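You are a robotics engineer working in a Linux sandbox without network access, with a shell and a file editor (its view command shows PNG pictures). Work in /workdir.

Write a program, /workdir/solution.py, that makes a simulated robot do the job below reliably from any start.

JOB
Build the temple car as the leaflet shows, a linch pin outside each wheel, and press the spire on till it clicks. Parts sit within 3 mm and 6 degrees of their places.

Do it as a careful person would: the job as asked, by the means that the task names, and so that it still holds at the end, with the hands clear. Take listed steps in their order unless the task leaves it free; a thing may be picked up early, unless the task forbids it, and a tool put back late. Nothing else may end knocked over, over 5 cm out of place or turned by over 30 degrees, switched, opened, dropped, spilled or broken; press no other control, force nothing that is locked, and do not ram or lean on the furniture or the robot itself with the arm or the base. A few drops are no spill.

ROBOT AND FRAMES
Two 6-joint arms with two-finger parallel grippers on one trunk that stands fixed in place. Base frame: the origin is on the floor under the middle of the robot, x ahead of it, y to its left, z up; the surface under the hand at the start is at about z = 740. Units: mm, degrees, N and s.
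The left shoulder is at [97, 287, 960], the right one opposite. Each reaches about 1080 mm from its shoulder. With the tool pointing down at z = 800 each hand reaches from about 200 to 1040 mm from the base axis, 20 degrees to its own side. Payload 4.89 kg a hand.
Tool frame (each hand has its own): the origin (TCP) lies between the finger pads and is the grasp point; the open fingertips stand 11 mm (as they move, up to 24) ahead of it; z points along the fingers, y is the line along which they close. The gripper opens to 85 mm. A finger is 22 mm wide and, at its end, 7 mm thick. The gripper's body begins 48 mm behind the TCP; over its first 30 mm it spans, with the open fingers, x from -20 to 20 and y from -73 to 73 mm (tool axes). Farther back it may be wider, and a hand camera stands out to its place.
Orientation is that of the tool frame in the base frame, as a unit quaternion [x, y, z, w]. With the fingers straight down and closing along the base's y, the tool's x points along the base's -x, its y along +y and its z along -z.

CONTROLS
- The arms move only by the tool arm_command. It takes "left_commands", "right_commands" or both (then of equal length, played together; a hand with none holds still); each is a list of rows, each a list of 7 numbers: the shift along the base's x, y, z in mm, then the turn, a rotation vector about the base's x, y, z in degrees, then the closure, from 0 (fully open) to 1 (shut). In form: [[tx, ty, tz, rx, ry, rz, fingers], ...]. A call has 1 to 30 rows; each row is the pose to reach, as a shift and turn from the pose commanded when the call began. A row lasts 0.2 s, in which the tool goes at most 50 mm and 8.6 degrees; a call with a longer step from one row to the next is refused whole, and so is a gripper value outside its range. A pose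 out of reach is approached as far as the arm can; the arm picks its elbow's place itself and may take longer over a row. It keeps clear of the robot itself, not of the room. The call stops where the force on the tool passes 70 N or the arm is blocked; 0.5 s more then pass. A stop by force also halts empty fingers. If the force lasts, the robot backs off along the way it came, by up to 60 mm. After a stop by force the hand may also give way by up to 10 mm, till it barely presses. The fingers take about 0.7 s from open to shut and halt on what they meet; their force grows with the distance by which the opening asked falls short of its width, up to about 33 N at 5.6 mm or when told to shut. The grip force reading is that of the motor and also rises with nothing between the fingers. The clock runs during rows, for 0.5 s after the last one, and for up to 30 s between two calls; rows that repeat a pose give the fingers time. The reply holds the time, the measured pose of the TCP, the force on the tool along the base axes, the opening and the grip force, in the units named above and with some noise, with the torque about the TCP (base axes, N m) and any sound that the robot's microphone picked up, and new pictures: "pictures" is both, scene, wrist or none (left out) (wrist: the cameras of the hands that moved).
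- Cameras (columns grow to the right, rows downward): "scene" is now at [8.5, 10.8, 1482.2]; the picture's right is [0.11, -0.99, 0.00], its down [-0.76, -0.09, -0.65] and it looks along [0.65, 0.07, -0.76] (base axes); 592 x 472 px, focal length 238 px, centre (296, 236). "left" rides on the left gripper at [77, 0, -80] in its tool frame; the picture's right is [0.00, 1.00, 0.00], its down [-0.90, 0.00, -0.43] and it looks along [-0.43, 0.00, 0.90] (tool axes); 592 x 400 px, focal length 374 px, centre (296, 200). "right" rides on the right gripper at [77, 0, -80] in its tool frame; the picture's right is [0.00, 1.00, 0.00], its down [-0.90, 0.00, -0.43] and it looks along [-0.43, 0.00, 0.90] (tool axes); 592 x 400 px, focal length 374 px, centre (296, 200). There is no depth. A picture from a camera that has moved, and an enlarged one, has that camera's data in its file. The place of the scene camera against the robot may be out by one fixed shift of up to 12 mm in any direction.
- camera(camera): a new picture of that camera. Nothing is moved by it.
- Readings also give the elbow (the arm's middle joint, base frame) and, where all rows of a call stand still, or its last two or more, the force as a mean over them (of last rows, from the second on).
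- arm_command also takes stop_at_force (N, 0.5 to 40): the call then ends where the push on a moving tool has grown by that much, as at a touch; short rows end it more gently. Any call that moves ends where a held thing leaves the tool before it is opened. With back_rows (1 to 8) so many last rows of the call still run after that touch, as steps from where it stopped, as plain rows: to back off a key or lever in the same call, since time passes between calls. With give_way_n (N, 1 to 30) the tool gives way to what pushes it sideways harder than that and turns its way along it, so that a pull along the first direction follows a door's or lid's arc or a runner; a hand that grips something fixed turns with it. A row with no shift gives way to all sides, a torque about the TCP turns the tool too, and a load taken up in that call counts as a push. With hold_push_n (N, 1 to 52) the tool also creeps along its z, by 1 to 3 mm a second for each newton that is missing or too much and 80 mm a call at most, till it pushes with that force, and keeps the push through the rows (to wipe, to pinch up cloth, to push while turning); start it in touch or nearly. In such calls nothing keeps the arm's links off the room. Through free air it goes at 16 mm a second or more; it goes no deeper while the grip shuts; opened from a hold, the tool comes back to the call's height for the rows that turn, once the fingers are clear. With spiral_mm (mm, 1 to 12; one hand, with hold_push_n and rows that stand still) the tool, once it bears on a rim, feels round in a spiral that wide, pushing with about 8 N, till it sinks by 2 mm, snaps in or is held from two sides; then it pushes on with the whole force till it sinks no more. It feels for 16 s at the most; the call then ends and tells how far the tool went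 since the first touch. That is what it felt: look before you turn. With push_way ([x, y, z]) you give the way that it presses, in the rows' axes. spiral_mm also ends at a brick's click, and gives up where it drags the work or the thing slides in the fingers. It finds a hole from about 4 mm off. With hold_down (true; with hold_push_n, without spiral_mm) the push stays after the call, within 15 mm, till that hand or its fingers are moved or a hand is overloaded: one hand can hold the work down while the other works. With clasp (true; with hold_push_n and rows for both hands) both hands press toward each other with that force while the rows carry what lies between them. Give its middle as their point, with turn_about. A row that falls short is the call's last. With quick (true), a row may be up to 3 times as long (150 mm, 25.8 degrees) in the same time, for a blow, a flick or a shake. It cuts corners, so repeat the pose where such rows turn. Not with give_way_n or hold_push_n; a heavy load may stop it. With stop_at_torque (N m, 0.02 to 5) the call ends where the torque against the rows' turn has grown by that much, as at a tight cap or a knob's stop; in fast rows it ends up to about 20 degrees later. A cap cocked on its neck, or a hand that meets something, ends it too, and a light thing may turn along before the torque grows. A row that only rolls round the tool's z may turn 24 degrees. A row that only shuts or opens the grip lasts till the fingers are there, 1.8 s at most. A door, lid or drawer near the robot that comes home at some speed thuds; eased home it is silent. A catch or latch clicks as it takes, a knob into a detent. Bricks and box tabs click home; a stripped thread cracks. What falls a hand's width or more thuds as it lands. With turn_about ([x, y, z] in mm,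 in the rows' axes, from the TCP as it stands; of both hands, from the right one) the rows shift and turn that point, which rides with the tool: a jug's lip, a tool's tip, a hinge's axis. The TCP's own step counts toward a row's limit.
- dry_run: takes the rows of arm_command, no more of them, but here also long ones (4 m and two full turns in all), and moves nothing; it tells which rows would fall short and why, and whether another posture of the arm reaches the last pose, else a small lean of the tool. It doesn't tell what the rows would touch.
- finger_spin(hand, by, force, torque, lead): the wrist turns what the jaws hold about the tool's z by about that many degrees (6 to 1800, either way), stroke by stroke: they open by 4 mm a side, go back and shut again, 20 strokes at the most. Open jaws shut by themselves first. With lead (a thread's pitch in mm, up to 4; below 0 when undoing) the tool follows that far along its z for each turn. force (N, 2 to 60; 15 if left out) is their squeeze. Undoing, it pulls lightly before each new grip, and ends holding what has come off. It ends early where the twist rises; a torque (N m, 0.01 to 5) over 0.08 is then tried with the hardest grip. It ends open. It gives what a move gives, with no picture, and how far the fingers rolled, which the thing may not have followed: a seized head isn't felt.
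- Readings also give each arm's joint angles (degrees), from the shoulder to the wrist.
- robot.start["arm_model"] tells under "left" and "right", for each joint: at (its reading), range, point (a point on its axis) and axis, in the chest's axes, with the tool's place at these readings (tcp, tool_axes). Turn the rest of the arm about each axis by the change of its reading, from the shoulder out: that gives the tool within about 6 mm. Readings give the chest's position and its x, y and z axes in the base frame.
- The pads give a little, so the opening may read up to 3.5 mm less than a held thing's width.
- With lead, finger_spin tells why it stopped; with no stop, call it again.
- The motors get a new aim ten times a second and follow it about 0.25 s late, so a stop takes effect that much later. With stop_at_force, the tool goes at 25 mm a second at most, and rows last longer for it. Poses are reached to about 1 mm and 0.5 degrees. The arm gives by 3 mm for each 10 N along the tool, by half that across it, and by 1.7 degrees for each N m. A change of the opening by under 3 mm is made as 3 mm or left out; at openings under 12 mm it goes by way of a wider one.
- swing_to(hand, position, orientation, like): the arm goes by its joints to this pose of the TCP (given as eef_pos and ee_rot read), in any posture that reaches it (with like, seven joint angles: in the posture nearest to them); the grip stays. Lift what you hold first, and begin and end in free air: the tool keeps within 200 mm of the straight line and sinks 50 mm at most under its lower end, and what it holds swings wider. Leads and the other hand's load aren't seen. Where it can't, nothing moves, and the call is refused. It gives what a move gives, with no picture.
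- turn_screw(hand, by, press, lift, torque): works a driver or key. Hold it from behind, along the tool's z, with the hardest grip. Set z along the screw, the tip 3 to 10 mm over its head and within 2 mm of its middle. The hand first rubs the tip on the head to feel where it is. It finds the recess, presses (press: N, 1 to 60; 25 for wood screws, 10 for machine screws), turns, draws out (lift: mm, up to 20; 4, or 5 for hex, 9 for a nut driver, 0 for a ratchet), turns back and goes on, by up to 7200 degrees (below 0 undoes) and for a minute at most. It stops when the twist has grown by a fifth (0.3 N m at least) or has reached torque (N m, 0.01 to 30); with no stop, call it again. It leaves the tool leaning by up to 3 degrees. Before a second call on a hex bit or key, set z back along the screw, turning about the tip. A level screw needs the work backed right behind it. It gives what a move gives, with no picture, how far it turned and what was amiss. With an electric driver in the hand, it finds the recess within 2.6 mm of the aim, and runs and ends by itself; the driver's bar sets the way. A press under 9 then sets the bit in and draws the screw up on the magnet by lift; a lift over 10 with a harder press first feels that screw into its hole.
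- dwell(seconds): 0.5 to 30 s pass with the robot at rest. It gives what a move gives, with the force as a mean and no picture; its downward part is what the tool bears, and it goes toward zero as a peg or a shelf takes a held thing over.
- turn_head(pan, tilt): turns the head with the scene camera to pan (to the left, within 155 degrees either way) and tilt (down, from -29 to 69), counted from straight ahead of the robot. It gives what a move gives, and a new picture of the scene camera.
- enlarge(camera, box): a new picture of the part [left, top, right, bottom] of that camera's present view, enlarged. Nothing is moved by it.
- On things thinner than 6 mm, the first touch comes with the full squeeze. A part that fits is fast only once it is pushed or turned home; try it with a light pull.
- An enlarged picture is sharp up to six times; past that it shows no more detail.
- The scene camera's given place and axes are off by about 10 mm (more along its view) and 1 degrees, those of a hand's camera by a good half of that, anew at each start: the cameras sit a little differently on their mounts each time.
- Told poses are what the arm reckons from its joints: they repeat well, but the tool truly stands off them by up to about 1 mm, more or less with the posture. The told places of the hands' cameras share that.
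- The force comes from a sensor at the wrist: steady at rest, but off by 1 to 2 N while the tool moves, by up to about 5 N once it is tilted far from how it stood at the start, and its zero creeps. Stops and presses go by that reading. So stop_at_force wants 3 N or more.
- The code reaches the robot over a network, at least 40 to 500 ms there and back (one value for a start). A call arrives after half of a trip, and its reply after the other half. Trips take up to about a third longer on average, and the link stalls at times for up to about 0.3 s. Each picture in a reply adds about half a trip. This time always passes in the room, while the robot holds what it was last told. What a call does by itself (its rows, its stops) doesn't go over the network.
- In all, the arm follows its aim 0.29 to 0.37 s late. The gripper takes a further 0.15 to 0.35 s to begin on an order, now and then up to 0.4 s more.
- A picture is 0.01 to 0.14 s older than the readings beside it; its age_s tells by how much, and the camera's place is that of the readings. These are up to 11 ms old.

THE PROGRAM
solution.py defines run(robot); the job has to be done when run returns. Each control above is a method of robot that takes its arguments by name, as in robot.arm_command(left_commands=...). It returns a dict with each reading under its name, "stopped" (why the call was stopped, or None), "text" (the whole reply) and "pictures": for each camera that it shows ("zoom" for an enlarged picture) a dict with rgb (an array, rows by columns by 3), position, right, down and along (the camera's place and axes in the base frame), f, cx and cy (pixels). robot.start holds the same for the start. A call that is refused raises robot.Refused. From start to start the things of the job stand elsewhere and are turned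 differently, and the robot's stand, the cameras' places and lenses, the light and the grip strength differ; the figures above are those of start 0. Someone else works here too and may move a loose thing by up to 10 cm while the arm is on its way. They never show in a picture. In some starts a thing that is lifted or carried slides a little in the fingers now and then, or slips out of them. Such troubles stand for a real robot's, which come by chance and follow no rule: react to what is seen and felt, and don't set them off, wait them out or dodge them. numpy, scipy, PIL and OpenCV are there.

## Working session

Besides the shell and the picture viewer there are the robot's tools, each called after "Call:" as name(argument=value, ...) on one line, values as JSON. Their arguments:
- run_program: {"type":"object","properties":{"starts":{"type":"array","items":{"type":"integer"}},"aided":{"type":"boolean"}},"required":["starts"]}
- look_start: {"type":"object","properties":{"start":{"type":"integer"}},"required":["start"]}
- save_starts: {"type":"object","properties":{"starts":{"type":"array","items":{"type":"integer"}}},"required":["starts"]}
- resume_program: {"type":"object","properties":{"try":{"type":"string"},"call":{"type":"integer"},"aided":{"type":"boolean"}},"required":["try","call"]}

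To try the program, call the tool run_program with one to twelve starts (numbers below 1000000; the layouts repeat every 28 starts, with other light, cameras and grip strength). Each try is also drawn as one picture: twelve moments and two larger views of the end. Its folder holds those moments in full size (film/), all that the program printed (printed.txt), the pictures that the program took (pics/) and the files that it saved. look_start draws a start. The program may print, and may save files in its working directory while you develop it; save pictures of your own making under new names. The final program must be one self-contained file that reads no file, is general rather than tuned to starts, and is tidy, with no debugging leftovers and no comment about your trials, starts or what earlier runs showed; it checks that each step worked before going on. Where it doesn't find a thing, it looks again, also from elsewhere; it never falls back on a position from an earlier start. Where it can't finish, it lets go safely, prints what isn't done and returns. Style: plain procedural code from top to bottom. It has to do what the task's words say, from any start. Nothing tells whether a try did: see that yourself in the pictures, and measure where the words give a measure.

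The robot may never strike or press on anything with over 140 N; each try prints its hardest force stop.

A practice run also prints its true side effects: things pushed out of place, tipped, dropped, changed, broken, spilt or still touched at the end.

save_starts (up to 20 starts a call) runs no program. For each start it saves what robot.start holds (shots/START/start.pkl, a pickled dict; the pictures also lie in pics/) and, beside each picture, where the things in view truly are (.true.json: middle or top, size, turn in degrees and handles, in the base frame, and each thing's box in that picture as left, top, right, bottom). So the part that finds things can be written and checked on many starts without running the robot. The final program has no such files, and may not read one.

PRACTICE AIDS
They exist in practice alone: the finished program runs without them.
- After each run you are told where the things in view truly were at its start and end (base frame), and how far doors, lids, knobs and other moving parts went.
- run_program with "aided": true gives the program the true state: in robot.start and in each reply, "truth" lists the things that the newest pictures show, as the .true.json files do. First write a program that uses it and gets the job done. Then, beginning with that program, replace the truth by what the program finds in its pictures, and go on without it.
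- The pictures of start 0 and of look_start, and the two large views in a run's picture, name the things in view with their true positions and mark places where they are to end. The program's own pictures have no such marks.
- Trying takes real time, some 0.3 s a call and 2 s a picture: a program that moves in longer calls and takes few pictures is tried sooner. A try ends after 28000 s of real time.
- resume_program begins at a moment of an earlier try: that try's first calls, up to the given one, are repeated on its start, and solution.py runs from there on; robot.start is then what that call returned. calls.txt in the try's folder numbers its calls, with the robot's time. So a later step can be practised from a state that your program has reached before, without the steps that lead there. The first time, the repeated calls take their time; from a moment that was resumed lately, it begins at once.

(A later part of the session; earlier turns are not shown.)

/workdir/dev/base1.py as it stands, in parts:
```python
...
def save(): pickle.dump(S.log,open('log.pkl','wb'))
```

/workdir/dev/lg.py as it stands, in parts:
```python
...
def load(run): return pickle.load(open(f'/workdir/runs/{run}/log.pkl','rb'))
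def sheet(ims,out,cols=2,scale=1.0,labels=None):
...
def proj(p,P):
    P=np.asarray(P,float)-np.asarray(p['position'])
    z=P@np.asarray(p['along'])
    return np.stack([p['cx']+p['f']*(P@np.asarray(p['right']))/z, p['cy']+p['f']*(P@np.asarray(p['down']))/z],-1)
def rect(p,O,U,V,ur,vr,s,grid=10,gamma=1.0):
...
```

View /workdir/tmp/a.png

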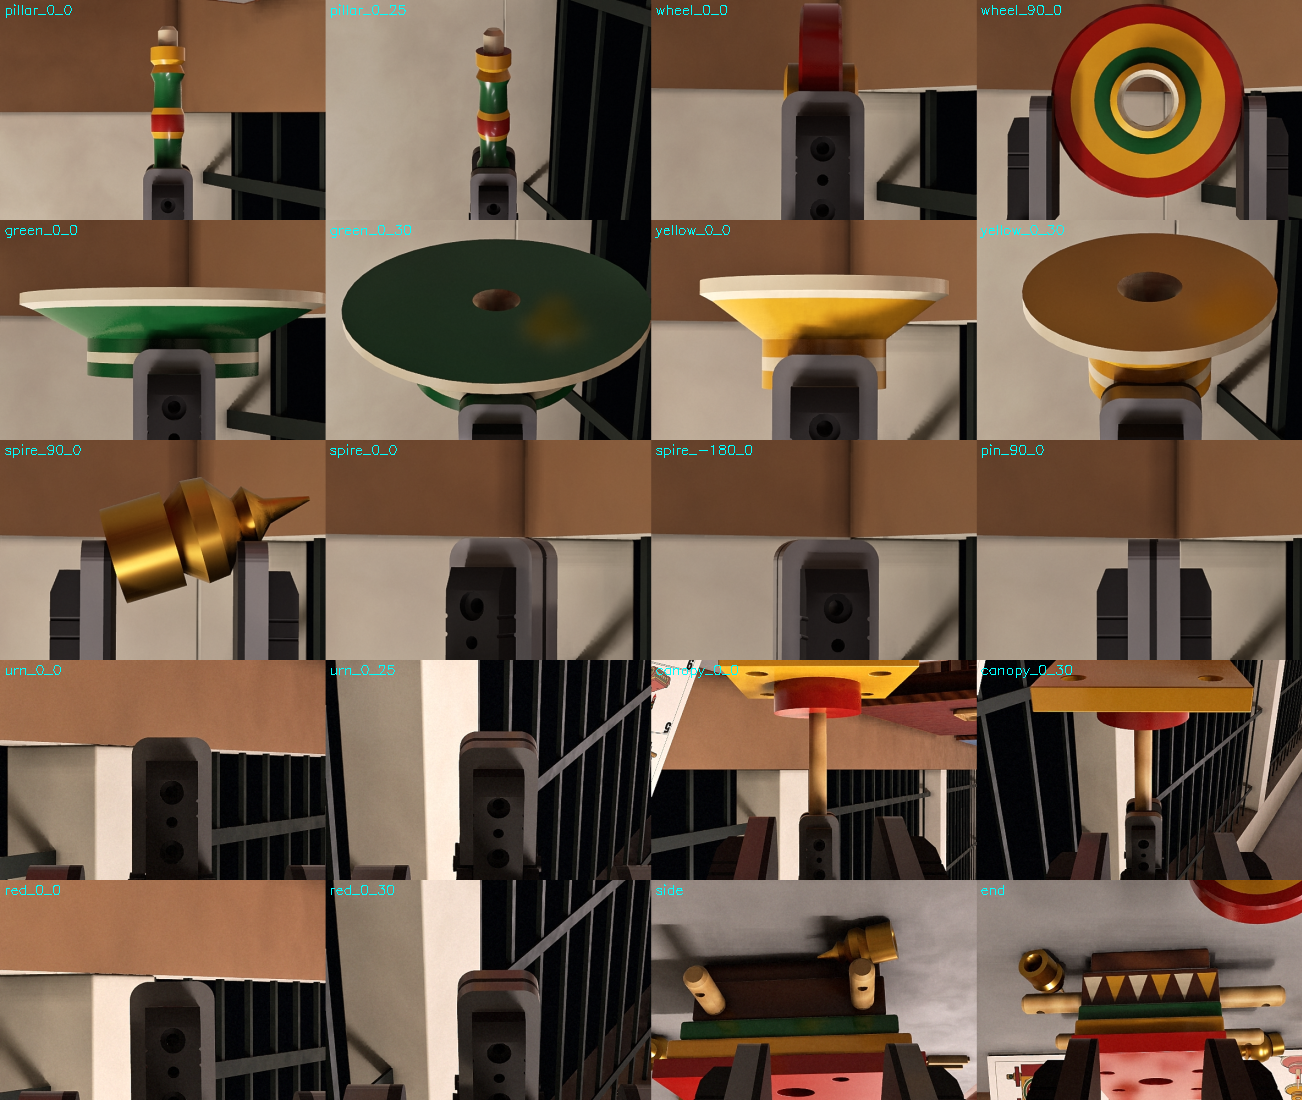

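```bash
cd /workdir; sed 's/  */ /g; s/the force on the tool changed.*got/TOUCH/; s/\] \[[^]]*\] F/] F/' runs/006_start1/log.txt | grep -E "r \[ ?(530|539|611|847)\. |l \[ ?(818|802)\. " | cut -c1-150; cd dev; python3 -c "
from lg import *
L=load('006_start1')
Z=[e for e in L if e['tag'].endswith('own')]
sheet([e['pic']['rgb'] for e in Z],'../tmp/a.png',3,0.7,labels=[e['tag'] for e in Z])
Z=L[-7:]
sheet([e['pic']['rgb'] for e in Z[:6]],'../tmp/b.png',2,1,labels=[e['tag'] for e in Z])
"
```

```text
move r [ 530. -280. 960.] err [-0.2 0. -0.7] F [0.3, 0.0, 0.6] w 40.3 0.1 None t 4.6
move r [ 530. -280. 852.2] err [ 0.1 -0.3 -0.3] F [-0.3, 0.0, 0.2] w 40.3 0.0 None t 6.4
move r [ 530. -280. 832.2] err [ 0.1 0. -0.6] F [-0.2, -0.1, 0.4] w 40.3 0.1 None t 8.4
move r [ 530. -280. 832.2] err [ 0.1 0. -0.4] F [-0.2, -0.1, 0.6] w 15.6 37.0 None t 10.4
move r [ 530. -280. 872.2] err [-0.3 0. -0.1] F [0.2, 0.0, -0.2] w 15.6 36.5 None t 12.7
move r [ 530. -280. 1000.] err [-0.4 -0.1 -0.3] F [-0.3, 0.3, -0.2] w 15.6 36.4 None t 14.9
move r [ 530. -280. 1000.] err [-0.4 0.5 -0.3] F [0.4, 0.4, 0.0] w 15.6 37.2 None t 26.4
move r [ 530. -280. 852.2] err [-0.4 0. -0.5] F [0.0, 0.0, 0.2] w 15.6 36.9 None t 28.7
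move r [ 530. -280. 831.2] err [ 0.2 -0.2 0.5] F [-0.6, -0.4, 2.9] w 15.6 37.2 None t 30.9
move r [ 530. -280. 831.2] err [ 0.2 -0.1 -0.6] F [-0.6, -0.4, 0.4] w 40.1 0.1 None t 32.9
move r [ 530. -280. 960.] err [ 0. -0.1 -0.4] F [-0.1, 0.0, 0.1] w 40.1 0.0 None t 34.7
move r [ 539. -131. 960.] err [ 0.1 0.3 -1. ] F [0.2, -0.5, 0.6] w 72.0 0.0 None t 37.5
move r [ 539. -131. 802.6] err [ 0.2 0.2 -0.7] F [0.1, -0.7, 0.7] w 72.0 0.1 None t 39.5
move r [ 539. -131. 782.6] err [ 0.3 0.5 -0.7] F [0.1, -0.2, 0.4] w 72.0 0.0 None t 41.5
move r [ 539. -131. 782.6] err [ 0.3 0.5 -0.4] F [0.1, -0.4, 0.5] w 56.9 36.3 None t 43.3
move r [ 539. -131. 822.6] err [-0.5 0.1 -0.4] F [0.1, -0.3, -0.4] w 56.9 36.6 None t 45.6
move r [ 539. -131. 1000.] err [-0.7 0. -0.5] F [-0.1, -0.3, -0.3] w 56.9 37.0 None t 48.0
move r [ 539. -131. 1000.] err [ 0.2 -0.3 -0.9] F [0.1, -0.1, 0.0] w 56.9 37.2 None t 60.4
move r [ 539. -131. 802.6] err [ 0.3 0.1 -0.4] F [0.1, 0.2, 0.3] w 56.9 36.8 None t 63.0
move r [ 539. -131. 781.6] err [ 0.6 -0.1 5.4] F [0.0, -0.3, 0.3] w 56.9 36.8 stopped in row 6 (right hand): TOUCH t 64.8
move r [ 539. -131. 960.] err [-0.6 0.2 -0.1] F [-0.1, 0.1, -0.1] w 72.0 0.1 None t 68.8
move r [ 611. -427. 960.] err [0.2 0.3 0.1] F [-0.1, -0.5, 0.2] w 72.0 0.0 None t 71.6
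move r [ 611. -427. 796.4] err [-0.2 0.1 -0.1] F [0.1, -0.1, 0.2] w 72.0 0.1 None t 73.6
move r [ 611. -427. 776.4] err [0. 0. 0.4] F [-0.2, -0.2, 0.5] w 72.0 0.0 None t 75.6
move r [ 611. -427. 776.4] err [0. 0. 0.6] F [-0.1, -0.1, 0.4] w 52.1 37.1 None t 77.6
move r [ 611. -427. 816.4] err [0.4 0.1 0.2] F [-0.2, -0.3, -0.5] w 52.1 36.9 None t 79.9
move r [ 611. -427. 1000.] err [-0.4 0.5 0.1] F [-0.2, -0.2, -0.9] w 52.1 36.7 None t 82.5
move r [ 611. -427. 1000.] err [ 0.2 0.3 -0.3] F [0.0, -0.1, -0.8] w 52.1 36.7 None t 94.2
move r [ 611. -427. 796.4] err [ 0. 0.3 -0.2] F [-0.1, 0.0, -0.3] w 52.1 37.0 None t 96.8
move r [ 611. -427. 775.4] err [ 0. -0.1 1.4] F [-0.2, -0.4, 0.7] w 52.1 36.8 stopped in row 7 (right hand): TOUCH t 98.9
move r [ 611. -427.1 776.8] err [0. 0.1 0.1] F [0.2, -0.4, 0.6] w 70.1 0.1 None t 100.7
move r [ 611. -427. 960.] err [-0.4 0.2 0.2] F [-0.3, -0.4, 0.2] w 70.1 0.1 None t 102.9
move r [ 847. -366. 960.] err [0. 0.1 0.4] F [-0.2, -0.5, 0.1] w 43.9 0.0 None t 105.4
move r [ 847. -366. 799.9] err [ 0.1 0.2 -0.2] F [0.0, -0.2, 0.7] w 43.9 0.0 None t 107.4
move r [ 847. -366. 779.9] err [0.1 0.2 0.4] F [-0.1, -0.4, 0.7] w 43.9 0.0 None t 109.4
move r [ 847. -366. 779.9] err [0.1 0.2 0.6] F [0.1, -0.5, 0.9] w 28.1 36.9 None t 111.4
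move r [ 847. -366. 819.9] err [0.1 0.2 0.4] F [-0.2, -0.6, -0.3] w 28.1 36.6 None t 113.7
move r [ 847. -366. 1000.] err [-0.2 0.3 0.4] F [-0.2, -0.5, -0.3] w 28.1 36.4 None t 116.3
move r [ 847. -366. 1000.] err [ 0. -0.3 0. ] F [-0.1, -0.4, 0.2] w 28.1 36.5 None t 128.3
move r [ 847. -366. 799.9] err [ 0.3 -0.1 0.3] F [-0.2, -0.9, 0.3] w 28.1 36.7 None t 130.9
move r [ 847. -366. 778.9] err [ 0.2 -0.6 1.7] F [-0.7, -1.4, 3.9] w 28.1 37.0 None t 133.2
move r [ 847. -366. 778.9] err [ 0.5 -0.4 0.5] F [0.1, -0.6, 0.1] w 43.7 0.1 None t 135.2
move r [ 847. -366. 960.] err [-0.2 0.5 0.3] F [-0.2, -1.0, -0.2] w 43.7 0.0 None t 137.4
move l [818. 171. 960.] err [ 1.4 -0.8 0.3] F [-0.1, -0.5, -0.4] w 50.4 0.0 None t 223.6
move l [818. 171. 804.4] err [ 1.8 -0.6 0.7] F [-0.3, -0.9, 0.1] w 50.4 0.1 None t 225.6
move l [818. 171. 784.4] err [ 1.9 -0.7 0.8] F [-0.3, -0.1, 0.5] w 50.4 0.1 None t 227.6
move l [818. 171. 784.4] err [ 2. -0.7 1. ] F [-0.1, -0.1, 0.8] w 31.2 36.3 None t 229.6
move l [818. 171. 824.4] err [ 1.2 -0.6 0.3] F [-0.3, -0.3, -1.0] w 31.2 36.8 None t 231.9
move l [ 818. 171. 1000.] err [ 1.3 -0.6 -57.1] F [-0.2, -0.7, -0.4] w 0.0 29.7 stopped in row 5 (left hand): the held thing left the tool; the comman
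move l [ 818. 171. 1000.] err [-0.4 0. -0.3] F [-0.6, -0.5, -0.3] w 0.0 30.0 None t 244.9
move l [818. 171. 804.4] err [ 0. -0.1 0.1] F [-0.4, -0.3, -0.3] w 0.0 29.7 None t 247.5
move l [818. 171. 783.4] err [0.2 0. 3.8] F [0.0, 0.2, -0.2] w 0.0 30.1 stopped in row 7 (left hand): TOUCH t 249.5
move l [818. 171. 960.] err [ 0. -0.1 -0.1] F [-0.1, 0.1, -0.2] w 49.9 0.1 None t 253.5
move l [802. 410. 960.] err [ 0.2 0.3 -0.2] F [-0.2, -0.4, 0.3] w 40.1 0.1 None t 255.9
move l [802. 410. 869.3] err [-0.7 0. -0.2] F [-0.2, -0.3, 0.0] w 40.1 0.1 None t 257.7
move l [802. 410. 849.3] err [-0.2 -0.2 0.2] F [-0.1, -0.2, 0.5] w 40.1 0.0 None t 259.7
move l [802. 410. 849.3] err [-0.3 -0.2 0.2] F [-0.5, -0.2, 0.2] w 10.1 36.5 None t 261.7
move l [802. 410. 889.3] err [ 0.2 -0.1 -0.4] F [0.2, -0.4, -1.2] w 10.1 36.8 None t 264.0
move l [ 802. 410. 1000.] err [0.3 0. 0.2] F [-0.3, -0.3, -1.6] w 10.1 36.7 None t 266.0
move l [ 802. 410. 1000.] err [-0.2 0.7 -0.4] F [-0.1, -0.5, -1.5] w 10.1 37.0 None t 279.2
move l [802. 410. 869.3] err [ 0.4 0.5 -0.1] F [-0.2, -0.4, -1.4] w 10.1 36.9 None t 281.4
move l [802. 410. 848.3] err [0.5 0.5 1. ] F [0.4, -1.0, 2.4] w 10.1 37.1 None t 283.6
move l [802. 410. 848.3] err [ 0. 0.3 -0.2] F [-0.1, -0.4, -0.3] w 39.6 0.1 None t 285.7
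move l [802. 410. 960.] err [ 0. 0.4 -0.2] F [-0.2, -0.2, -0.7] w 39.6 0.0 None t 287.5
```

View /workdir/tmp/a.png

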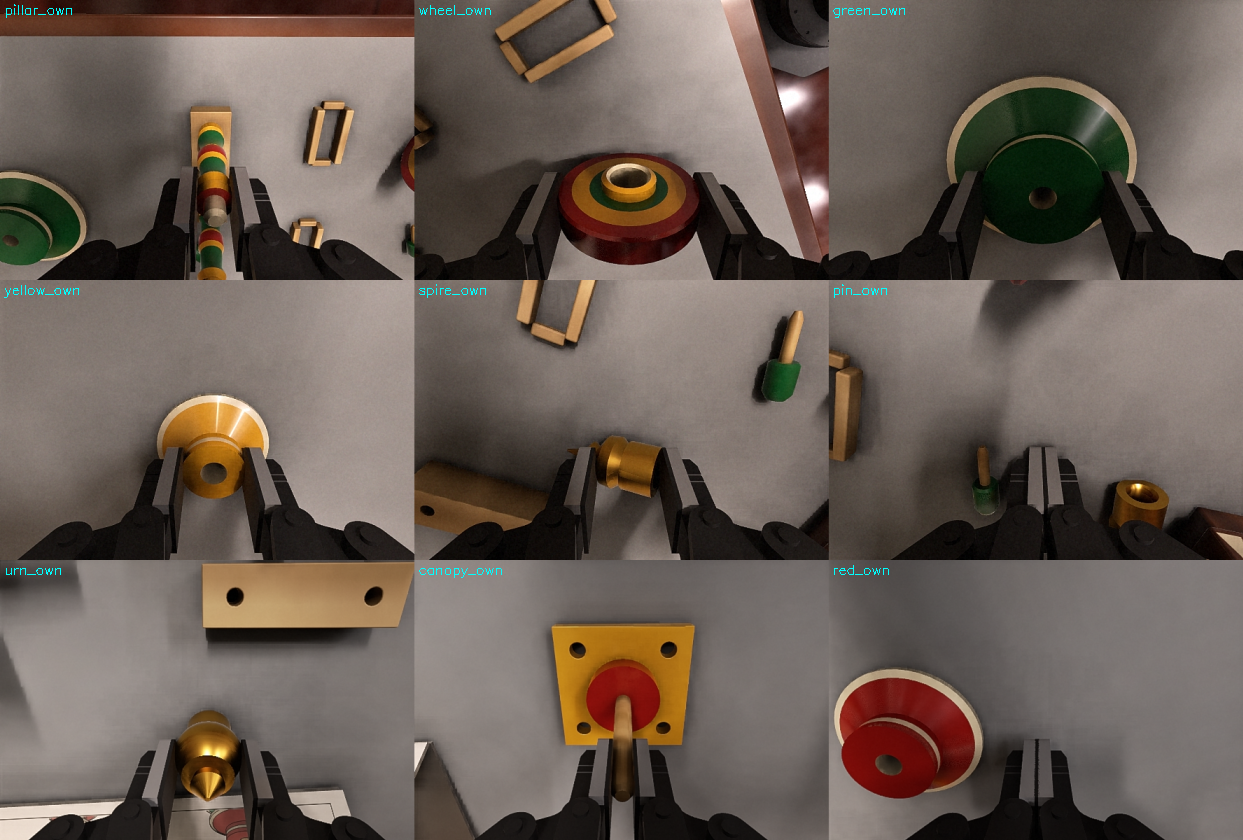

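View /workdir/tmp/b.png

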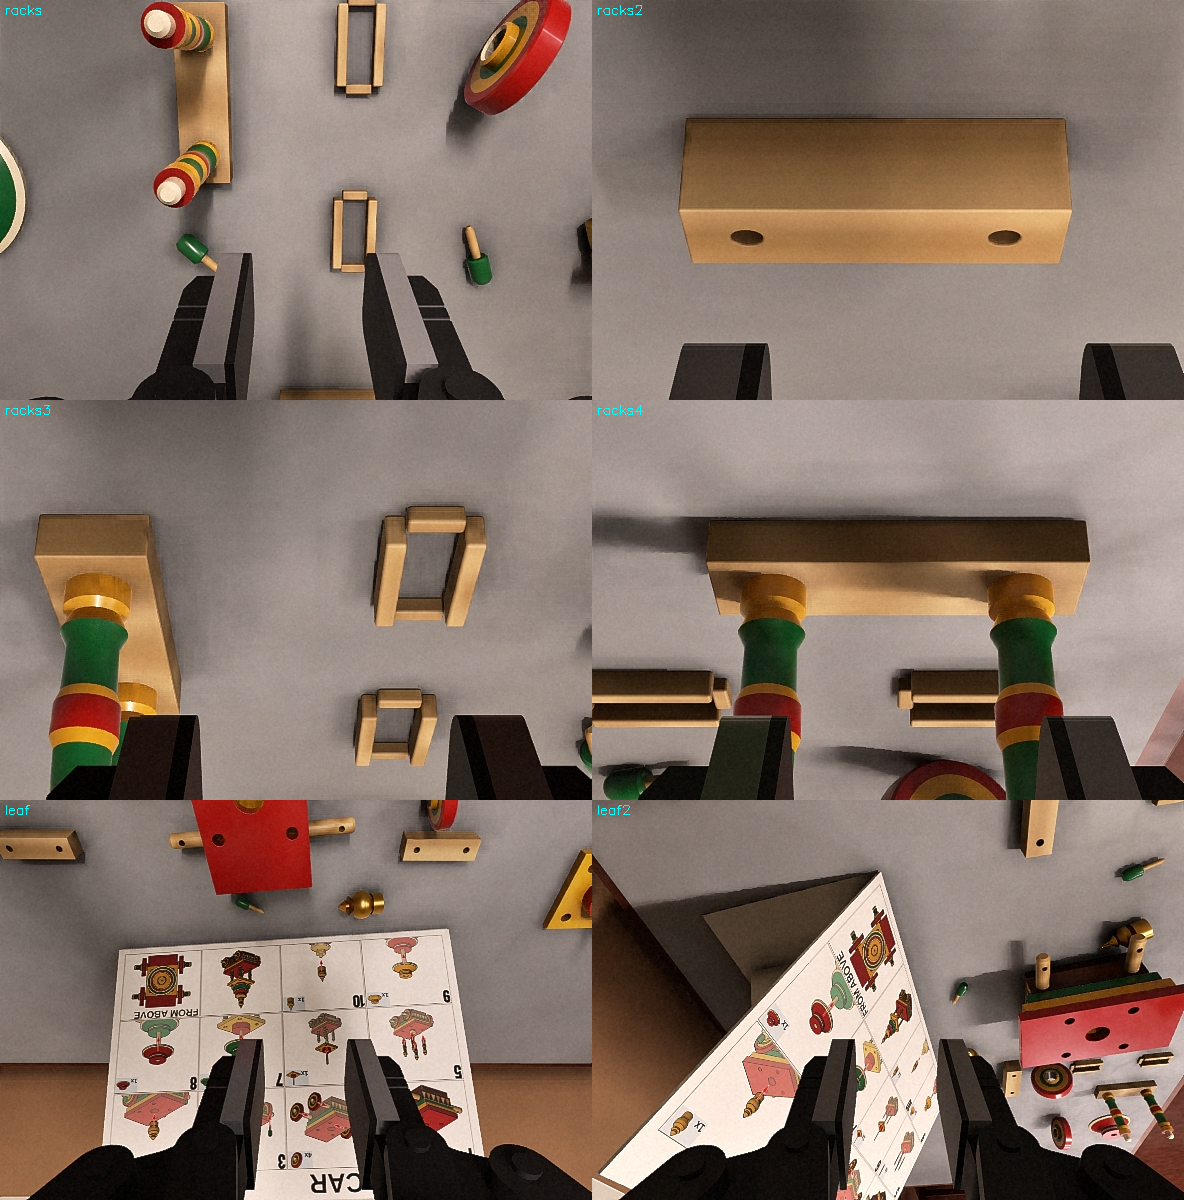

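```bash
mkdir -p /workdir/dev/src; cd /workdir/dev; cat > src/10_geometry.py <<'EOF'
# ---------------------------------------------------------------- poses

def unit(v):
    v = np.asarray(v, float)
    return v / np.linalg.norm(v)


def pose(R=None, p=(0, 0, 0)):
    T = np.eye(4)
    if R is not None:
        T[:3, :3] = R
    T[:3, 3] = p
    return T


def shift(x, y=None, z=None):
    return pose(None, x if y is None else (x, y, z))


def turn(axis, degrees):
    x, y, z = {'x': X, 'y': Y, 'z': Z}[axis] if isinstance(axis, str) else unit(axis)
    K = np.array([[0, -z, y], [z, 0, -x], [-y, x, 0]])
    a = np.radians(degrees)
    return pose(np.eye(3) + np.sin(a) * K + (1 - np.cos(a)) * K @ K)


def inverse(T):
    return pose(T[:3, :3].T, -T[:3, :3].T @ T[:3, 3])


def apply(T, points):
    return np.asarray(points, float) @ T[:3, :3].T + T[:3, 3]


def about(point, T):
    """The turn T, made about a point."""
    return shift(point) @ T @ shift(-np.asarray(point))


def rotation_vector(R):
    return Rotation.from_matrix(R[:3, :3]).as_rotvec()


def rotation(vector):
    return pose(Rotation.from_rotvec(vector).as_matrix())


def angle(a, b):
    return np.degrees(np.arccos(np.clip(unit(a) @ unit(b), -1, 1)))


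def swing(a, b):
    """The shortest turn that takes direction a to direction b."""
    axis = np.cross(a, b)
    if np.linalg.norm(axis) < 1e-9:
        axis = np.cross(a, X if abs(unit(a)[0]) < 0.9 else Y)
    return turn(axis, angle(a, b))


def heading(v):
    return np.degrees(np.arctan2(v[1], v[0]))


def wrap(degrees):
    return (degrees + 180) % 360 - 180


def downward(yaw, lean=0, roll=0):
    """Fingers down, the camera's side facing yaw; a lean above 0 raises the camera."""
    return turn('z', yaw) @ turn('x', 180) @ turn('y', lean) @ turn('x', roll)


# ---------------------------------------------------------------- solids

def lathe(*rows, place=None):
    """A turned solid from rows (radius, height, colour up to the next row)."""
    return Bag(T=np.eye(4) if place is None else place, line=np.array([r[:2] for r in rows], float),
               colours=np.array([r[2] for r in rows[:-1]]))


def block(x, y, z, colour):
    return np.array([x[0], y[0], z[0], x[1], y[1], z[1], colour], float)


def spot(centre, radius, colour):
    """The mouth of an upright hole."""
    return np.array([*centre, radius, colour], float)


def solid(lathes=(), blocks=(), spots=()):
    shape = Bag(lathes=list(lathes), blocks=np.array(blocks).reshape(-1, 7),
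                spots=np.array(spots).reshape(-1, 5))
    shape.skin = skin_points(shape, 2.5)
    shape.centre = (shape.skin.min(0) + shape.skin.max(0)) / 2
    shape.radius = np.linalg.norm(shape.skin - shape.centre, axis=1).max() + 0.5
    shape.creases = crease_points(shape)
    return shape


def ring(radius, z, spacing):
    a = np.linspace(0, 2 * np.pi, max(8, int(2 * np.pi * radius / spacing)), endpoint=False)
    return (np.c_[radius * np.cos(a), radius * np.sin(a), np.full(len(a), z)],
            np.c_[-np.sin(a), np.cos(a), np.zeros(len(a))])


def skin_points(shape, spacing):
    points = []
    for body in shape.lathes:
        for a, b in zip(body.line[:-1], body.line[1:]):
            for s in np.linspace(0, 1, int(np.linalg.norm(b - a) / spacing) + 1, endpoint=False):
                points.append(apply(body.T, ring(*(a + s * (b - a)), spacing)[0]))
        points.append(apply(body.T, ring(*body.line[-1], spacing)[0]))
    for b in shape.blocks:
        step = max(spacing, np.max(b[3:6] - b[:3]) / 45)
        ticks = [np.linspace(b[k], b[k + 3], int((b[k + 3] - b[k]) / step) + 2) for k in range(3)]
        for k in range(3):
            face = [t[[0, -1]] if j == k else t for j, t in enumerate(ticks)]
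            points.append(np.stack(np.meshgrid(*face), -1).reshape(-1, 3))
    return np.concatenate(points)


def crease_points(shape):
    """Points and tangents along all edges that stay in place as the view changes."""
    points, tangents = [], []
    for body in shape.lathes:
        for radius, z in body.line:
            if radius > 1:
                p, t = ring(radius, z, 1.0 + radius / 25)
                points.append(apply(body.T, p))
                tangents.append(t @ body.T[:3, :3].T)
    for b in shape.blocks:
        for k in range(3):
            length = b[k + 3] - b[k]
            along = np.arange(b[k] + 1.5, b[k + 3] - 1, 2 + length / 80)
            for i in (0, 3):
                for j in (0, 3):
                    p = np.zeros((len(along), 3))
                    p[:, k], p[:, (k + 1) % 3], p[:, (k + 2) % 3] = along, b[(k + 1) % 3 + i], b[(k + 2) % 3 + j]
                    points.append(p)
                    tangents.append(np.tile(np.eye(3)[k], (len(p), 1)))
    for x, y, z, radius, _ in shape.spots:
        p, t = ring(radius, z, 1.5)
        points.append(p + (x, y, 0))
        tangents.append(t)
    return np.concatenate(points), np.concatenate(tangents)


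def outline_points(shape, eye):
    """Edge points and tangents: the creases, and the flanks of round faces as seen from the eye."""
    points, tangents = [shape.creases[0]], [shape.creases[1]]
    for body in shape.lathes:
        e = apply(inverse(body.T), eye)
        far, bearing = np.hypot(e[0], e[1]) + 1e-9, np.arctan2(e[1], e[0])
        for (r0, z0), (r1, z1) in zip(body.line[:-1], body.line[1:]):
            if abs(z1 - z0) < 0.3:
                continue
            cosine = (r0 - (r1 - r0) / (z1 - z0) * (z0 - e[2])) / far
            if abs(cosine) >= 1:
                continue
            count = max(1, round(np.hypot(r1 - r0, z1 - z0) / 1.2))
            s = (np.arange(count)[:, None] + 0.5) / count
            for a in (bearing + np.arccos(cosine), bearing - np.arccos(cosine)):
                p0 = np.array([r0 * np.cos(a), r0 * np.sin(a), z0])
                p1 = np.array([r1 * np.cos(a), r1 * np.sin(a), z1])
                points.append(apply(body.T, p0 + s * (p1 - p0)))
                tangents.append(np.tile(body.T[:3, :3] @ unit(p1 - p0), (count, 1)))
    return np.concatenate(points), np.concatenate(tangents)


def cast_lathe(body, eye, rays):
    to_local = inverse(body.T)
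    o, d = apply(to_local, eye), rays @ to_local[:3, :3].T
    start = -(d @ o)
    o = o + start[:, None] * d
    (r0, z0), (r1, z1) = body.line[:-1].T, body.line[1:].T
    z1 = np.where(np.abs(z1 - z0) < 1e-3, z0 + 1e-3, z1)
    slope = (r1 - r0) / (z1 - z0)
    a, b = r0 + slope * (o[:, 2:] - z0), slope * d[:, 2:]
    A = (d[:, :2] ** 2).sum(1)[:, None] - b * b
    B = (o[:, :2] * d[:, :2]).sum(1)[:, None] - a * b
    C = (o[:, :2] ** 2).sum(1)[:, None] - a * a
    best = np.full(a.shape, np.inf)
    with np.errstate(invalid='ignore', divide='ignore'):
        root = np.sqrt(B * B - A * C)
        for t in ((-B - root) / A, (-B + root) / A):
            z = o[:, 2:] + t * d[:, 2:]
            best = np.where(((z - z0) * (z - z1) <= 0) & (t < best), t, best)
    return best.min(1) + start, body.colours[best.argmin(1)]


def cast_blocks(blocks, eye, rays):
    d = np.where(np.abs(rays) < 1e-9, 1e-9, rays)[:, None]
    t0, t1 = (blocks[:, :3] - eye) / d, (blocks[:, 3:6] - eye) / d
    enter, leave = np.minimum(t0, t1).max(2), np.maximum(t0, t1).min(2)
    t = np.where((enter <= leave) & (enter > 0), enter, np.inf)
    return t.min(1), blocks[t.argmin(1), 6].astype(int)


def cast(shape, T, eye, rays):
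    """Distance to the shape at pose T along each unit ray, and the colour that the ray meets."""
    eye, rays = apply(inverse(T), eye), rays @ T[:3, :3]
    depth, colour = np.full(len(rays), np.inf), np.full(len(rays), PLAIN)
    to_centre = shape.centre - eye
    along = rays @ to_centre
    near = np.flatnonzero((to_centre @ to_centre - along ** 2 < shape.radius ** 2) & (along > -shape.radius))
    if not len(near):
        return depth, colour
    hits = [cast_lathe(body, eye, rays[near]) for body in shape.lathes]
    if len(shape.blocks):
        hits.append(cast_blocks(shape.blocks, eye, rays[near]))
    for t, c in hits:
        first = (t < depth[near]) & (t > 0)
        depth[near[first]], colour[near[first]] = t[first], c[first]
    met = np.flatnonzero(np.isfinite(depth))
    p = eye + depth[met, None] * rays[met]
    for x, y, z, radius, c in shape.spots:
        colour[met[(np.hypot(p[:, 0] - x, p[:, 1] - y) < radius) & (np.abs(p[:, 2] - z) < 0.9)]] = c
    return depth, colour


def cast_all(things, eye, rays):
    depth, colour = np.full(len(rays), np.inf), np.full(len(rays), PLAIN)
    for thing in things:
        t, c = cast(thing.shape, thing.T, eye, rays)
        first = t < depth
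        depth[first], colour[first] = t[first], c[first]
    return depth, colour
EOF
cat > src/00_head.py <<'EOF'
"""Builds the toy temple car of the leaflet: wheels, linch pins, urn, pillars, canopy, roof tiers, spire."""

from types import SimpleNamespace

import cv2
import numpy as np
from scipy import ndimage
from scipy.spatial import cKDTree
from scipy.spatial.transform import Rotation

X, Y, Z = np.eye(3)
RED, GREEN, GOLD, WOOD, CREAM, DARK, PLAIN, HOLE = range(8)


class Bag(SimpleNamespace):
    """A record that equals only itself."""
    __eq__ = object.__eq__
    __ne__ = object.__ne__
    __hash__ = object.__hash__

EOF
python3 - <<'EOF'
import sys; sys.path.insert(0,'/workdir/dev')
from lg import *
from scipy.spatial.transform import Rotation as Rot
from scipy.optimize import least_squares
# bespoke first calibration from the deck's four small holes and the big one
L=load('005_start1')
cal=[e for e in L if e['tag']=='cal']
def holes(e):
    p=e['pic']; im=p['rgb'].astype(float)
    out=[]
    th=np.radians(-92); c,s=np.cos(th),np.sin(th)
    for a,b in [(30,30),(30,-30),(-30,30),(-30,-30)]:
        P=np.array([669+c*a-s*b,11+s*a+c*b,818]); u=proj(p,P); x,y=int(u[0]),int(u[1])
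        if not(25<x<567 and 25<y<375): out.append(None); continue
        w=im[y-22:y+22,x-22:x+22,0]; bg=np.median(w); m=(w<bg*0.8).astype(np.uint8)
        n,lab,st,ce=cv2.connectedComponentsWithStats(m)
        k=[i for i in range(1,n) if 40<st[i,4]<400 and st[i,0]>0 and st[i,1]>0 and st[i,0]+st[i,2]<44 and st[i,1]+st[i,3]<44]
        if len(k)!=1: out.append(None); continue
        cs,_=cv2.findContours((lab==k[0]).astype(np.uint8),0,1); h=cv2.convexHull(cs[0]); M=cv2.moments(h)
        out.append(np.array([M['m10']/M['m00']+x-22+.5,M['m01']/M['m00']+y-22+.5]))
    return out
obs=[holes(e) for e in cal]
def corr(p,d):
    M=np.array([p['right'],p['down'],p['along']]); q=dict(p)
    q['position']=np.array(p['position'])+M.T@d[:3]; M=Rot.from_rotvec(d[3:]).as_matrix()@M
    q['right'],q['down'],q['along']=M; return q
def res(x):
    r=[]
    for e,o in zip(cal,obs):
        d=x[:6] if e['h']=='right' else x[6:12]; p=corr(e['pic'],d); c,s=np.cos(x[15]),np.sin(x[15])
        for (a,b),u in zip([(1,1),(1,-1),(-1,1),(-1,-1)],o):
            if u is None: continue
            a*=x[16]; b*=x[17]
            r+=list(proj(p,[x[12]+c*a-s*b,x[13]+s*a+c*b,x[14]])-u)
    return np.array(r)
x0=np.r_[np.zeros(12),669,11,818,np.radians(-92),30,30]
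s=least_squares(res,x0,loss='soft_l1',f_scale=0.5)
print(np.round(s.x,4),len(s.fun),np.median(abs(s.fun)),s.fun.std(),np.degrees(s.x[15]))
print(np.round(s.fun,1))
np.save('/workdir/tmp/cal1.npy',s.x)
EOF
```

```text
[-4.033800e+00  2.711500e+00  5.596300e+00  7.400000e-03 -6.800000e-03
  1.010000e-02  1.854000e-01  5.340000e-02 -1.445800e+00 -5.600000e-03
  8.600000e-03  8.700000e-03  6.693111e+02  1.094030e+01  8.180720e+02
 -1.593700e+00  3.144830e+01  3.146380e+01] 150 0.4398484276322563 0.6916090359920067 -91.312555381239
[ 0.3  0.4  0.3  1.1  0.1  0.7 -0.1  0.2 -0.1  0.1  0.3  0.5  0.3  0.
 -0.1 -0.7  0.  -0.1  0.1 -0.6 -0.1  0.4 -1.7  0.6 -1.5  0.2 -1.6  0.5
 -0.4 -0.9 -0.8 -1.3 -0.6 -1.4 -0.6 -0.4 -0.4 -0.  -0.4 -0.1 -0.2 -0.1
 -0.9  0.8 -1.1  1.1 -0.7  0.4 -0.6  0.7  1.5  0.3  2.   0.5  2.1  0.7
  1.5 -1.4  1.2 -1.4  1.1 -1.2  1.2 -0.8  1.  -0.7  1.5 -0.5  1.2 -0.7
  0.3 -0.7  0.3 -0.8 -0.1 -0.7  0.  -0.6 -0.1  0.1 -0.3 -0.2  0.2  0.2
  0.  -0.3  0.2 -0.2 -0.1 -0.3 -0.2  0.  -0.6 -0.  -0.5  0.1 -0.4 -0.
 -0.4  0.1 -0.2  0.1 -0.4  0.7 -0.4  0.9 -0.5  0.8 -0.6  0.8 -1.  -0.
 -1.  -0.  -0.8 -0.5 -0.9 -0.1  0.2 -0.3  0.2 -0.4 -0.  -0.1  0.1 -0.4
  0.4 -0.5  0.5 -0.4  0.6 -0.3  0.4 -0.4  0.4  0.7  0.4  0.8  0.3  0.8
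  0.3  0.7  0.6  0.4  0.5  0.5  0.5  0.7  0.5  0.7]
```

```bash
cd /workdir/dev; cat >> lg.py <<'EOF'
from scipy.spatial.transform import Rotation as Rot
def corr(p,d):
    M=np.array([p['right'],p['down'],p['along']]); q=dict(p)
    q['position']=np.array(p['position'])+M.T@d[:3]; M=Rot.from_rotvec(d[3:]).as_matrix()@M
    q['right'],q['down'],q['along']=M; return q
def cal1(e):
    x=np.load('/workdir/tmp/cal1.npy'); return corr(e['pic'],x[:6] if e['h']=='right' else x[6:12])
EOF
python3 - <<'EOF'
import sys; sys.path.insert(0,'/workdir/dev')
from lg import *
L={e['tag']:e for e in load('006_start1')}
def side(tag,ur,zr,s,grid=5):
    e=L[tag]; o='left' if e['h']=='right' else 'right'; t,R=e['poses'][o]; p=cal1(e)
    U=np.cross([0,0,1.],p['along']); U/=np.linalg.norm(U)
    return rect(p,t,U,[0,0,1],ur,zr,s,grid,0.7)
a=side('pillar_0_0',(-15,15),(-95,-15),12)
b=side('wheel_90_0',(-35,35),(-54,16),13)
cv2.imwrite('../tmp/a.png',np.hstack([a[:910],b[:910]])[:,:,::-1])
sheet([side('green_0_0',(-48,48),(-42,-8),12),side('yellow_0_0',(-48,48),(-44,-10),12),side('spire_90_0',(-48,48),(-40,-6),12)],'../tmp/b.png',1)
EOF
```

```text
(no output)
```

View /workdir/tmp/a.png

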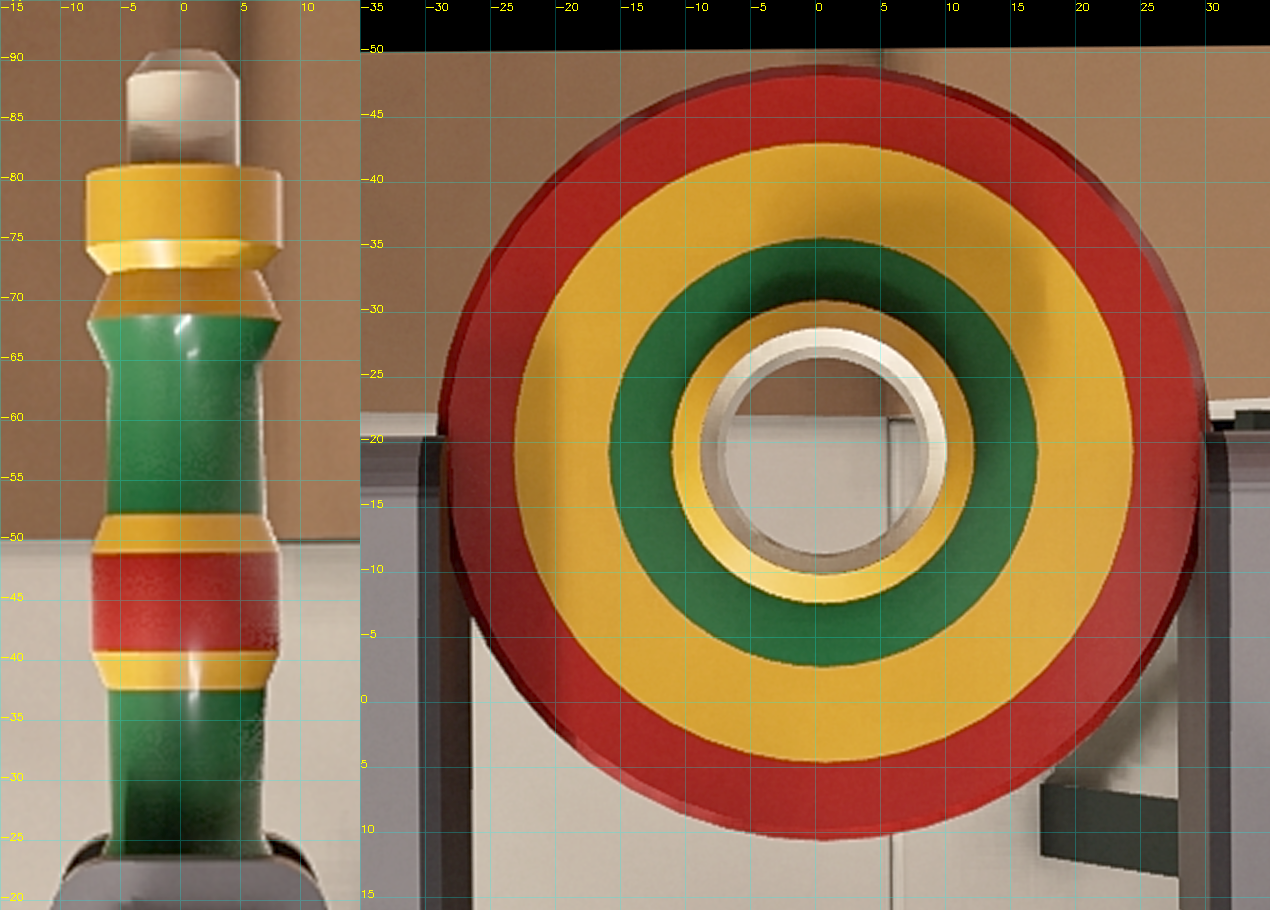

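View /workdir/tmp/b.png

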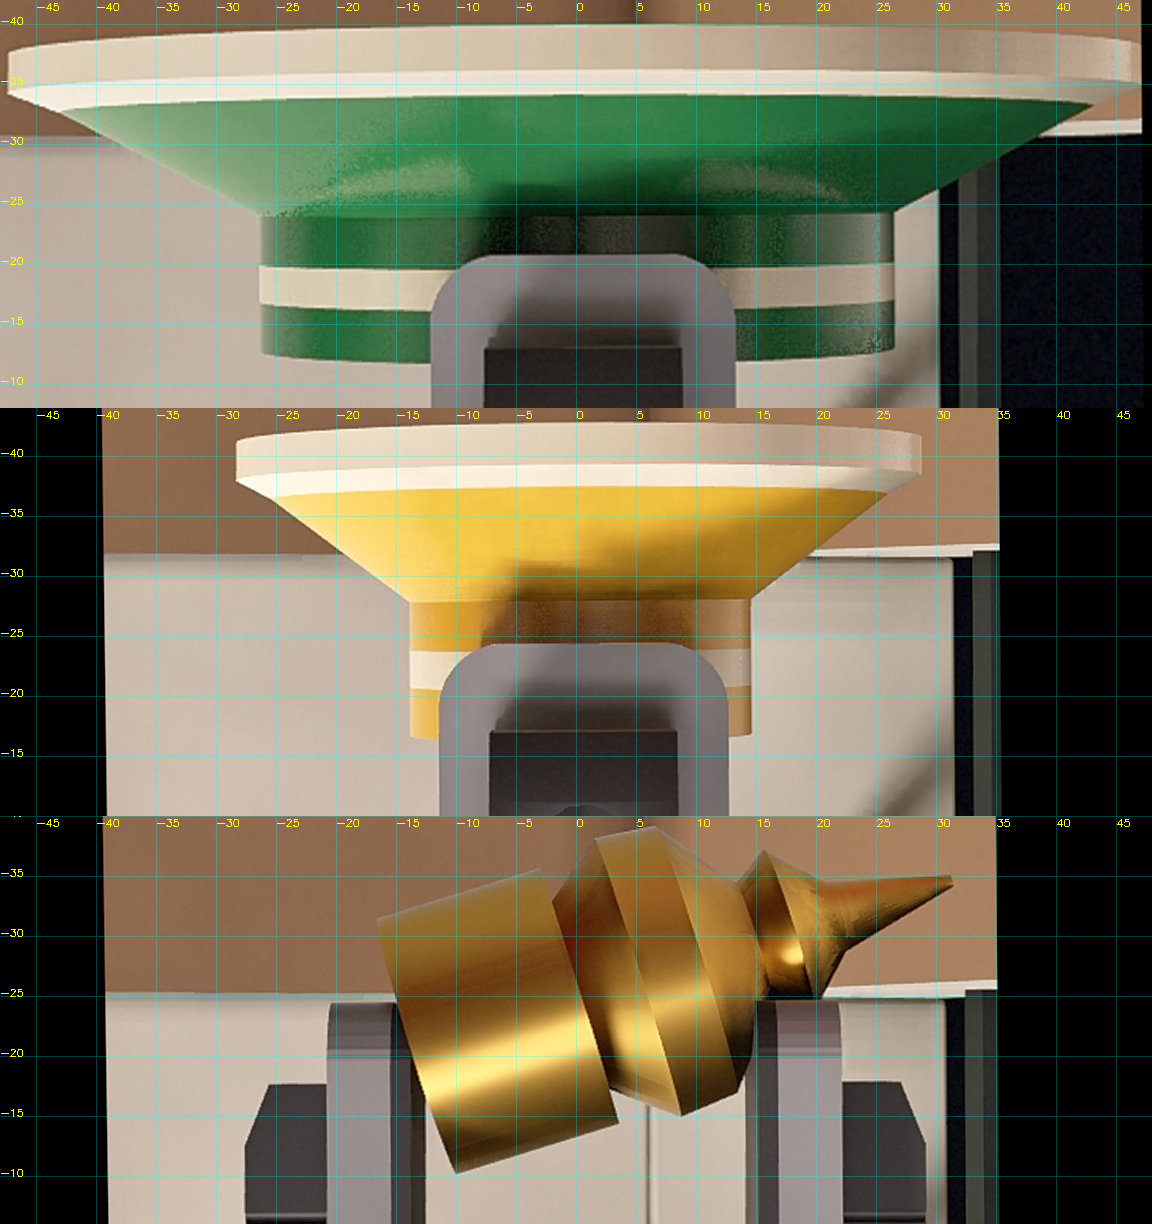

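```bash
cd /workdir/dev; python3 - <<'EOF'
import sys; sys.path.insert(0,'/workdir/dev')
from lg import *
L={e['tag']:e for e in load('004_start1')}
th=np.radians(-91.31); A=np.array([np.cos(th),np.sin(th),0]); B=np.array([-np.sin(th),np.cos(th),0]); O=np.array([669.3,10.95,740.]); Zv=np.array([0,0,1.])
a=rect(cal1(L['bodyz']),O+78*Zv,A,B,(-95,95),(-30,90),3.3,10)
b=rect(cal1(L['bodyz']),O+30*Zv,A,B,(-95,95),(-60,60),3.3,10)
c=rect(cal1(L['body2z']),O+39*A,B,Zv,(-95,95),(-10,100),3.3,10,0.6)
d=rect(cal1(L['body3z']),O-62*B,A,Zv,(-95,95),(-10,100),3.3,10,0.6)
sheet([a,b,c,d],'../tmp/a.png',2)
def ray(p,u,v):
    d=np.array(p['along'])+np.array(p['right'])*(u-p['cx'])/p['f']+np.array(p['down'])*(v-p['cy'])/p['f']; return np.array(p['position']),d/np.linalg.norm(d)
def tri(*obs):
    M=np.zeros((3,3)); b=np.zeros(3)
    for p,u,v in obs:
        o,d=ray(p,u,v); Q=np.eye(3)-np.outer(d,d); M+=Q; b+=Q@o
    return np.linalg.solve(M,b)
def onz(p,u,v,z):
    o,d=ray(p,u,v); return o+d*(z-o[2])/d[2]
loc=lambda P: np.round([(P-O)@A,(P-O)@B,P[2]-740],1)
pz,p2,p3=[cal1(L[k]) for k in('bodyz','body2z','body3z')]
print('pin hole',loc(tri((pz,134.5,52.5),(p2,1029.5-592,170),(p3,139,619-400))), loc(tri((pz,149,234.5),(p2,775.5-592,164))))
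print('deck',[loc(onz(pz,u,v,818)) for u,v in[(201,339),(388,343)]],[loc(onz(p2,u-592,v,818)) for u,v in[(679.5,296),(1114.5,304)]])
print('axle end',[loc(onz(p2,u-592,v,770)) for u,v in[(772,127),(1034,133.5)]])
def onplane(p,u,v,n,d):
    o,r=ray(p,u,v); return o+r*(d-(o-O)@n)/(r@n)
print('axle end',[loc(onplane(p2,u-592,v,A,88)) for u,v in[(772,127),(1034,133.5)]])
for nm,lat,pts in [('deck',45,[(683,268.5),(1111,275)]),('gold',42,[(708,241),(1087,248)]),('green',39,[(730,215),(1065,221)]),('brown',36,[(757,152),(1040,158)])]:
    print(nm,[loc(onplane(p2,u-592,v,A,lat)) for u,v in pts])
for nm,lo,pts in [('deck',81,[(193,642),(418,644),(190,668),(422,671)]),('gold',73,[(199,624),(410,625)]),('green',66,[(203,606),(403,607)]),('brown',61,[(205,570),(396,571)]),('foot',55,[(220,540),(384,542)])]:
    print(nm,[loc(onplane(p3,u,v-400,-B,lo)) for u,v in pts])
M={e['tag']:e for e in load('006_start1')}
r,r2,r3,r4,lf,lf2=[cal1(M[k]) for k in('racks','racks2','racks3','racks4','leaf','leaf2')]
R1=lambda P:np.round(P,1)
print('pin rack',R1(onz(r2,686-592,119,740)),R1(onz(r2,1066-592,119,740)))
x0=onz(r2,686-592,119,740)[0]
o,d=ray(r2,679.5-592,210); P=o+d*(x0-o[0])/d[0]; print(R1(P),R1(onz(r2,692-592,263,P[2])),R1(onz(r2,747-592,237.5,P[2])),R1(onz(r2,1005-592,237.5,P[2])))
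print('pillar rack',R1(onz(r3,40,115,740)),R1(onz(r3,149,115,740)),R1(onz(r4,710-592,121,740)),R1(onz(r4,1086-592,121,740)))
x0=onz(r3,40,115,740)[0]; o,d=ray(r3,35,156); print(R1(o+d*(x0-o[0])/d[0]))
print('frame',R1(onz(r3,409,107,740)),R1(onz(r3,464,107,740)),R1(onz(r3,386,117,740)),R1(onz(r3,483,117,740)))
x0=onz(r3,409,107,740)[0]; o,d=ray(r3,408,124); print(R1(o+d*(x0-o[0])/d[0]))
x0=onz(r3,386,117,740)[0]; o,d=ray(r3,384,145); P=o+d*(x0-o[0])/d[0]; print(R1(P),R1(onz(r3,374,226,P[2])),R1(onz(r3,398,226,P[2])),R1(onz(r3,468,226,P[2])))
print('frame2',R1(onz(r3,380,289,740)),R1(onz(r3,422,289,740)))
print('leaflet',R1(onz(lf,120,150,740)),R1(onz(lf,449,130,740)), R1(onz(lf2,879-592,72,740)),R1(onz(lf2,704-592,114,740)))
S=load('003_start1') if 0 else None
import json
ps=json.load(open('/workdir/runs/003_start1/pics/001_zoom.json'))
print('scene',R1(onz(ps,66,429,740)),R1(onz(ps,551,408,740)))
print('top', R1(tri((ps,558,30),(lf2,592-592+0,375))))
EOF
```

```text
pin hole [ 76.  -47.1  40.7] [76.2 45.1 40.8]
deck [array([45.5, 82.2, 78. ]), array([-45.7,  81.7,  78. ])] [array([41.1, 80.9, 78. ]), array([ 42.4, -83.7,  78. ])]
axle end [array([84.2, 45.8, 30. ]), array([ 84.8, -47.9,  30. ])]
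axle end [array([88. , 45.2, 32.7]), array([ 88. , -47. ,  32.3])]
deck [array([45. , 80.2, 68.5]), array([ 45. , -83.2,  67.2])]
gold [array([42. , 73.3, 55.3]), array([ 42. , -76.5,  54.5])]
green [array([39. , 66.9, 42. ]), array([ 39. , -70.1,  41. ])]
brown [array([36. , 59.8,  9.3]), array([ 36. , -63.7,   8.4])]
deck [array([ 44.5, -81. ,  68.3]), array([-45.9, -81. ,  67.5]), array([ 44.8, -81. ,  79.5]), array([-46.4, -81. ,  79.2])]
gold [array([ 44. , -73. ,  56.3]), array([-45.4, -73. ,  55. ])]
green [array([ 43.9, -66. ,  43.9]), array([-44.9, -66. ,  42.5])]
brown [array([ 45.1, -61. ,  22.3]), array([-44.4, -61. ,  20.6])]
foot [array([ 40. , -55. ,   1.1]), array([-41.1, -55. ,   0.1])]
pin rack [ 743.  -243.4  740. ] [ 741.5 -167.9  740. ]
[ 743.  -243.   760.6] [ 765.8 -243.2  760.6] [ 754.1 -231.   760.6] [ 753.1 -179.8  760.6]
pillar rack [ 519.3 -294.8  740. ] [ 518.8 -268.6  740. ] [ 605.6 -289.9  740. ] [ 514.4 -291.7  740. ]
[ 519.3 -294.7  751.5]
frame [ 514.1 -206.4  740. ] [ 513.9 -193.4  740. ] [ 518.5 -211.5  740. ] [ 518.1 -188.2  740. ]
[ 514.1 -206.9  744.8]
[ 518.5 -212.3  747.9] [ 559.9 -211.7  747.9] [ 559.7 -205.2  747.9] [ 559.3 -186.4  747.9]
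frame2 [ 618.  -205.4  740. ] [ 617.7 -192.1  740. ]
leaflet [ 900. -177.  740.] [861.7 251.4 740. ] [ 893.6 -167.5  740. ] [1084.4 -152.   740. ]
scene [895.1 258.9 740. ] [ 932.9 -180.8  740. ]
top [1048.  -160.2 1019.9]
```

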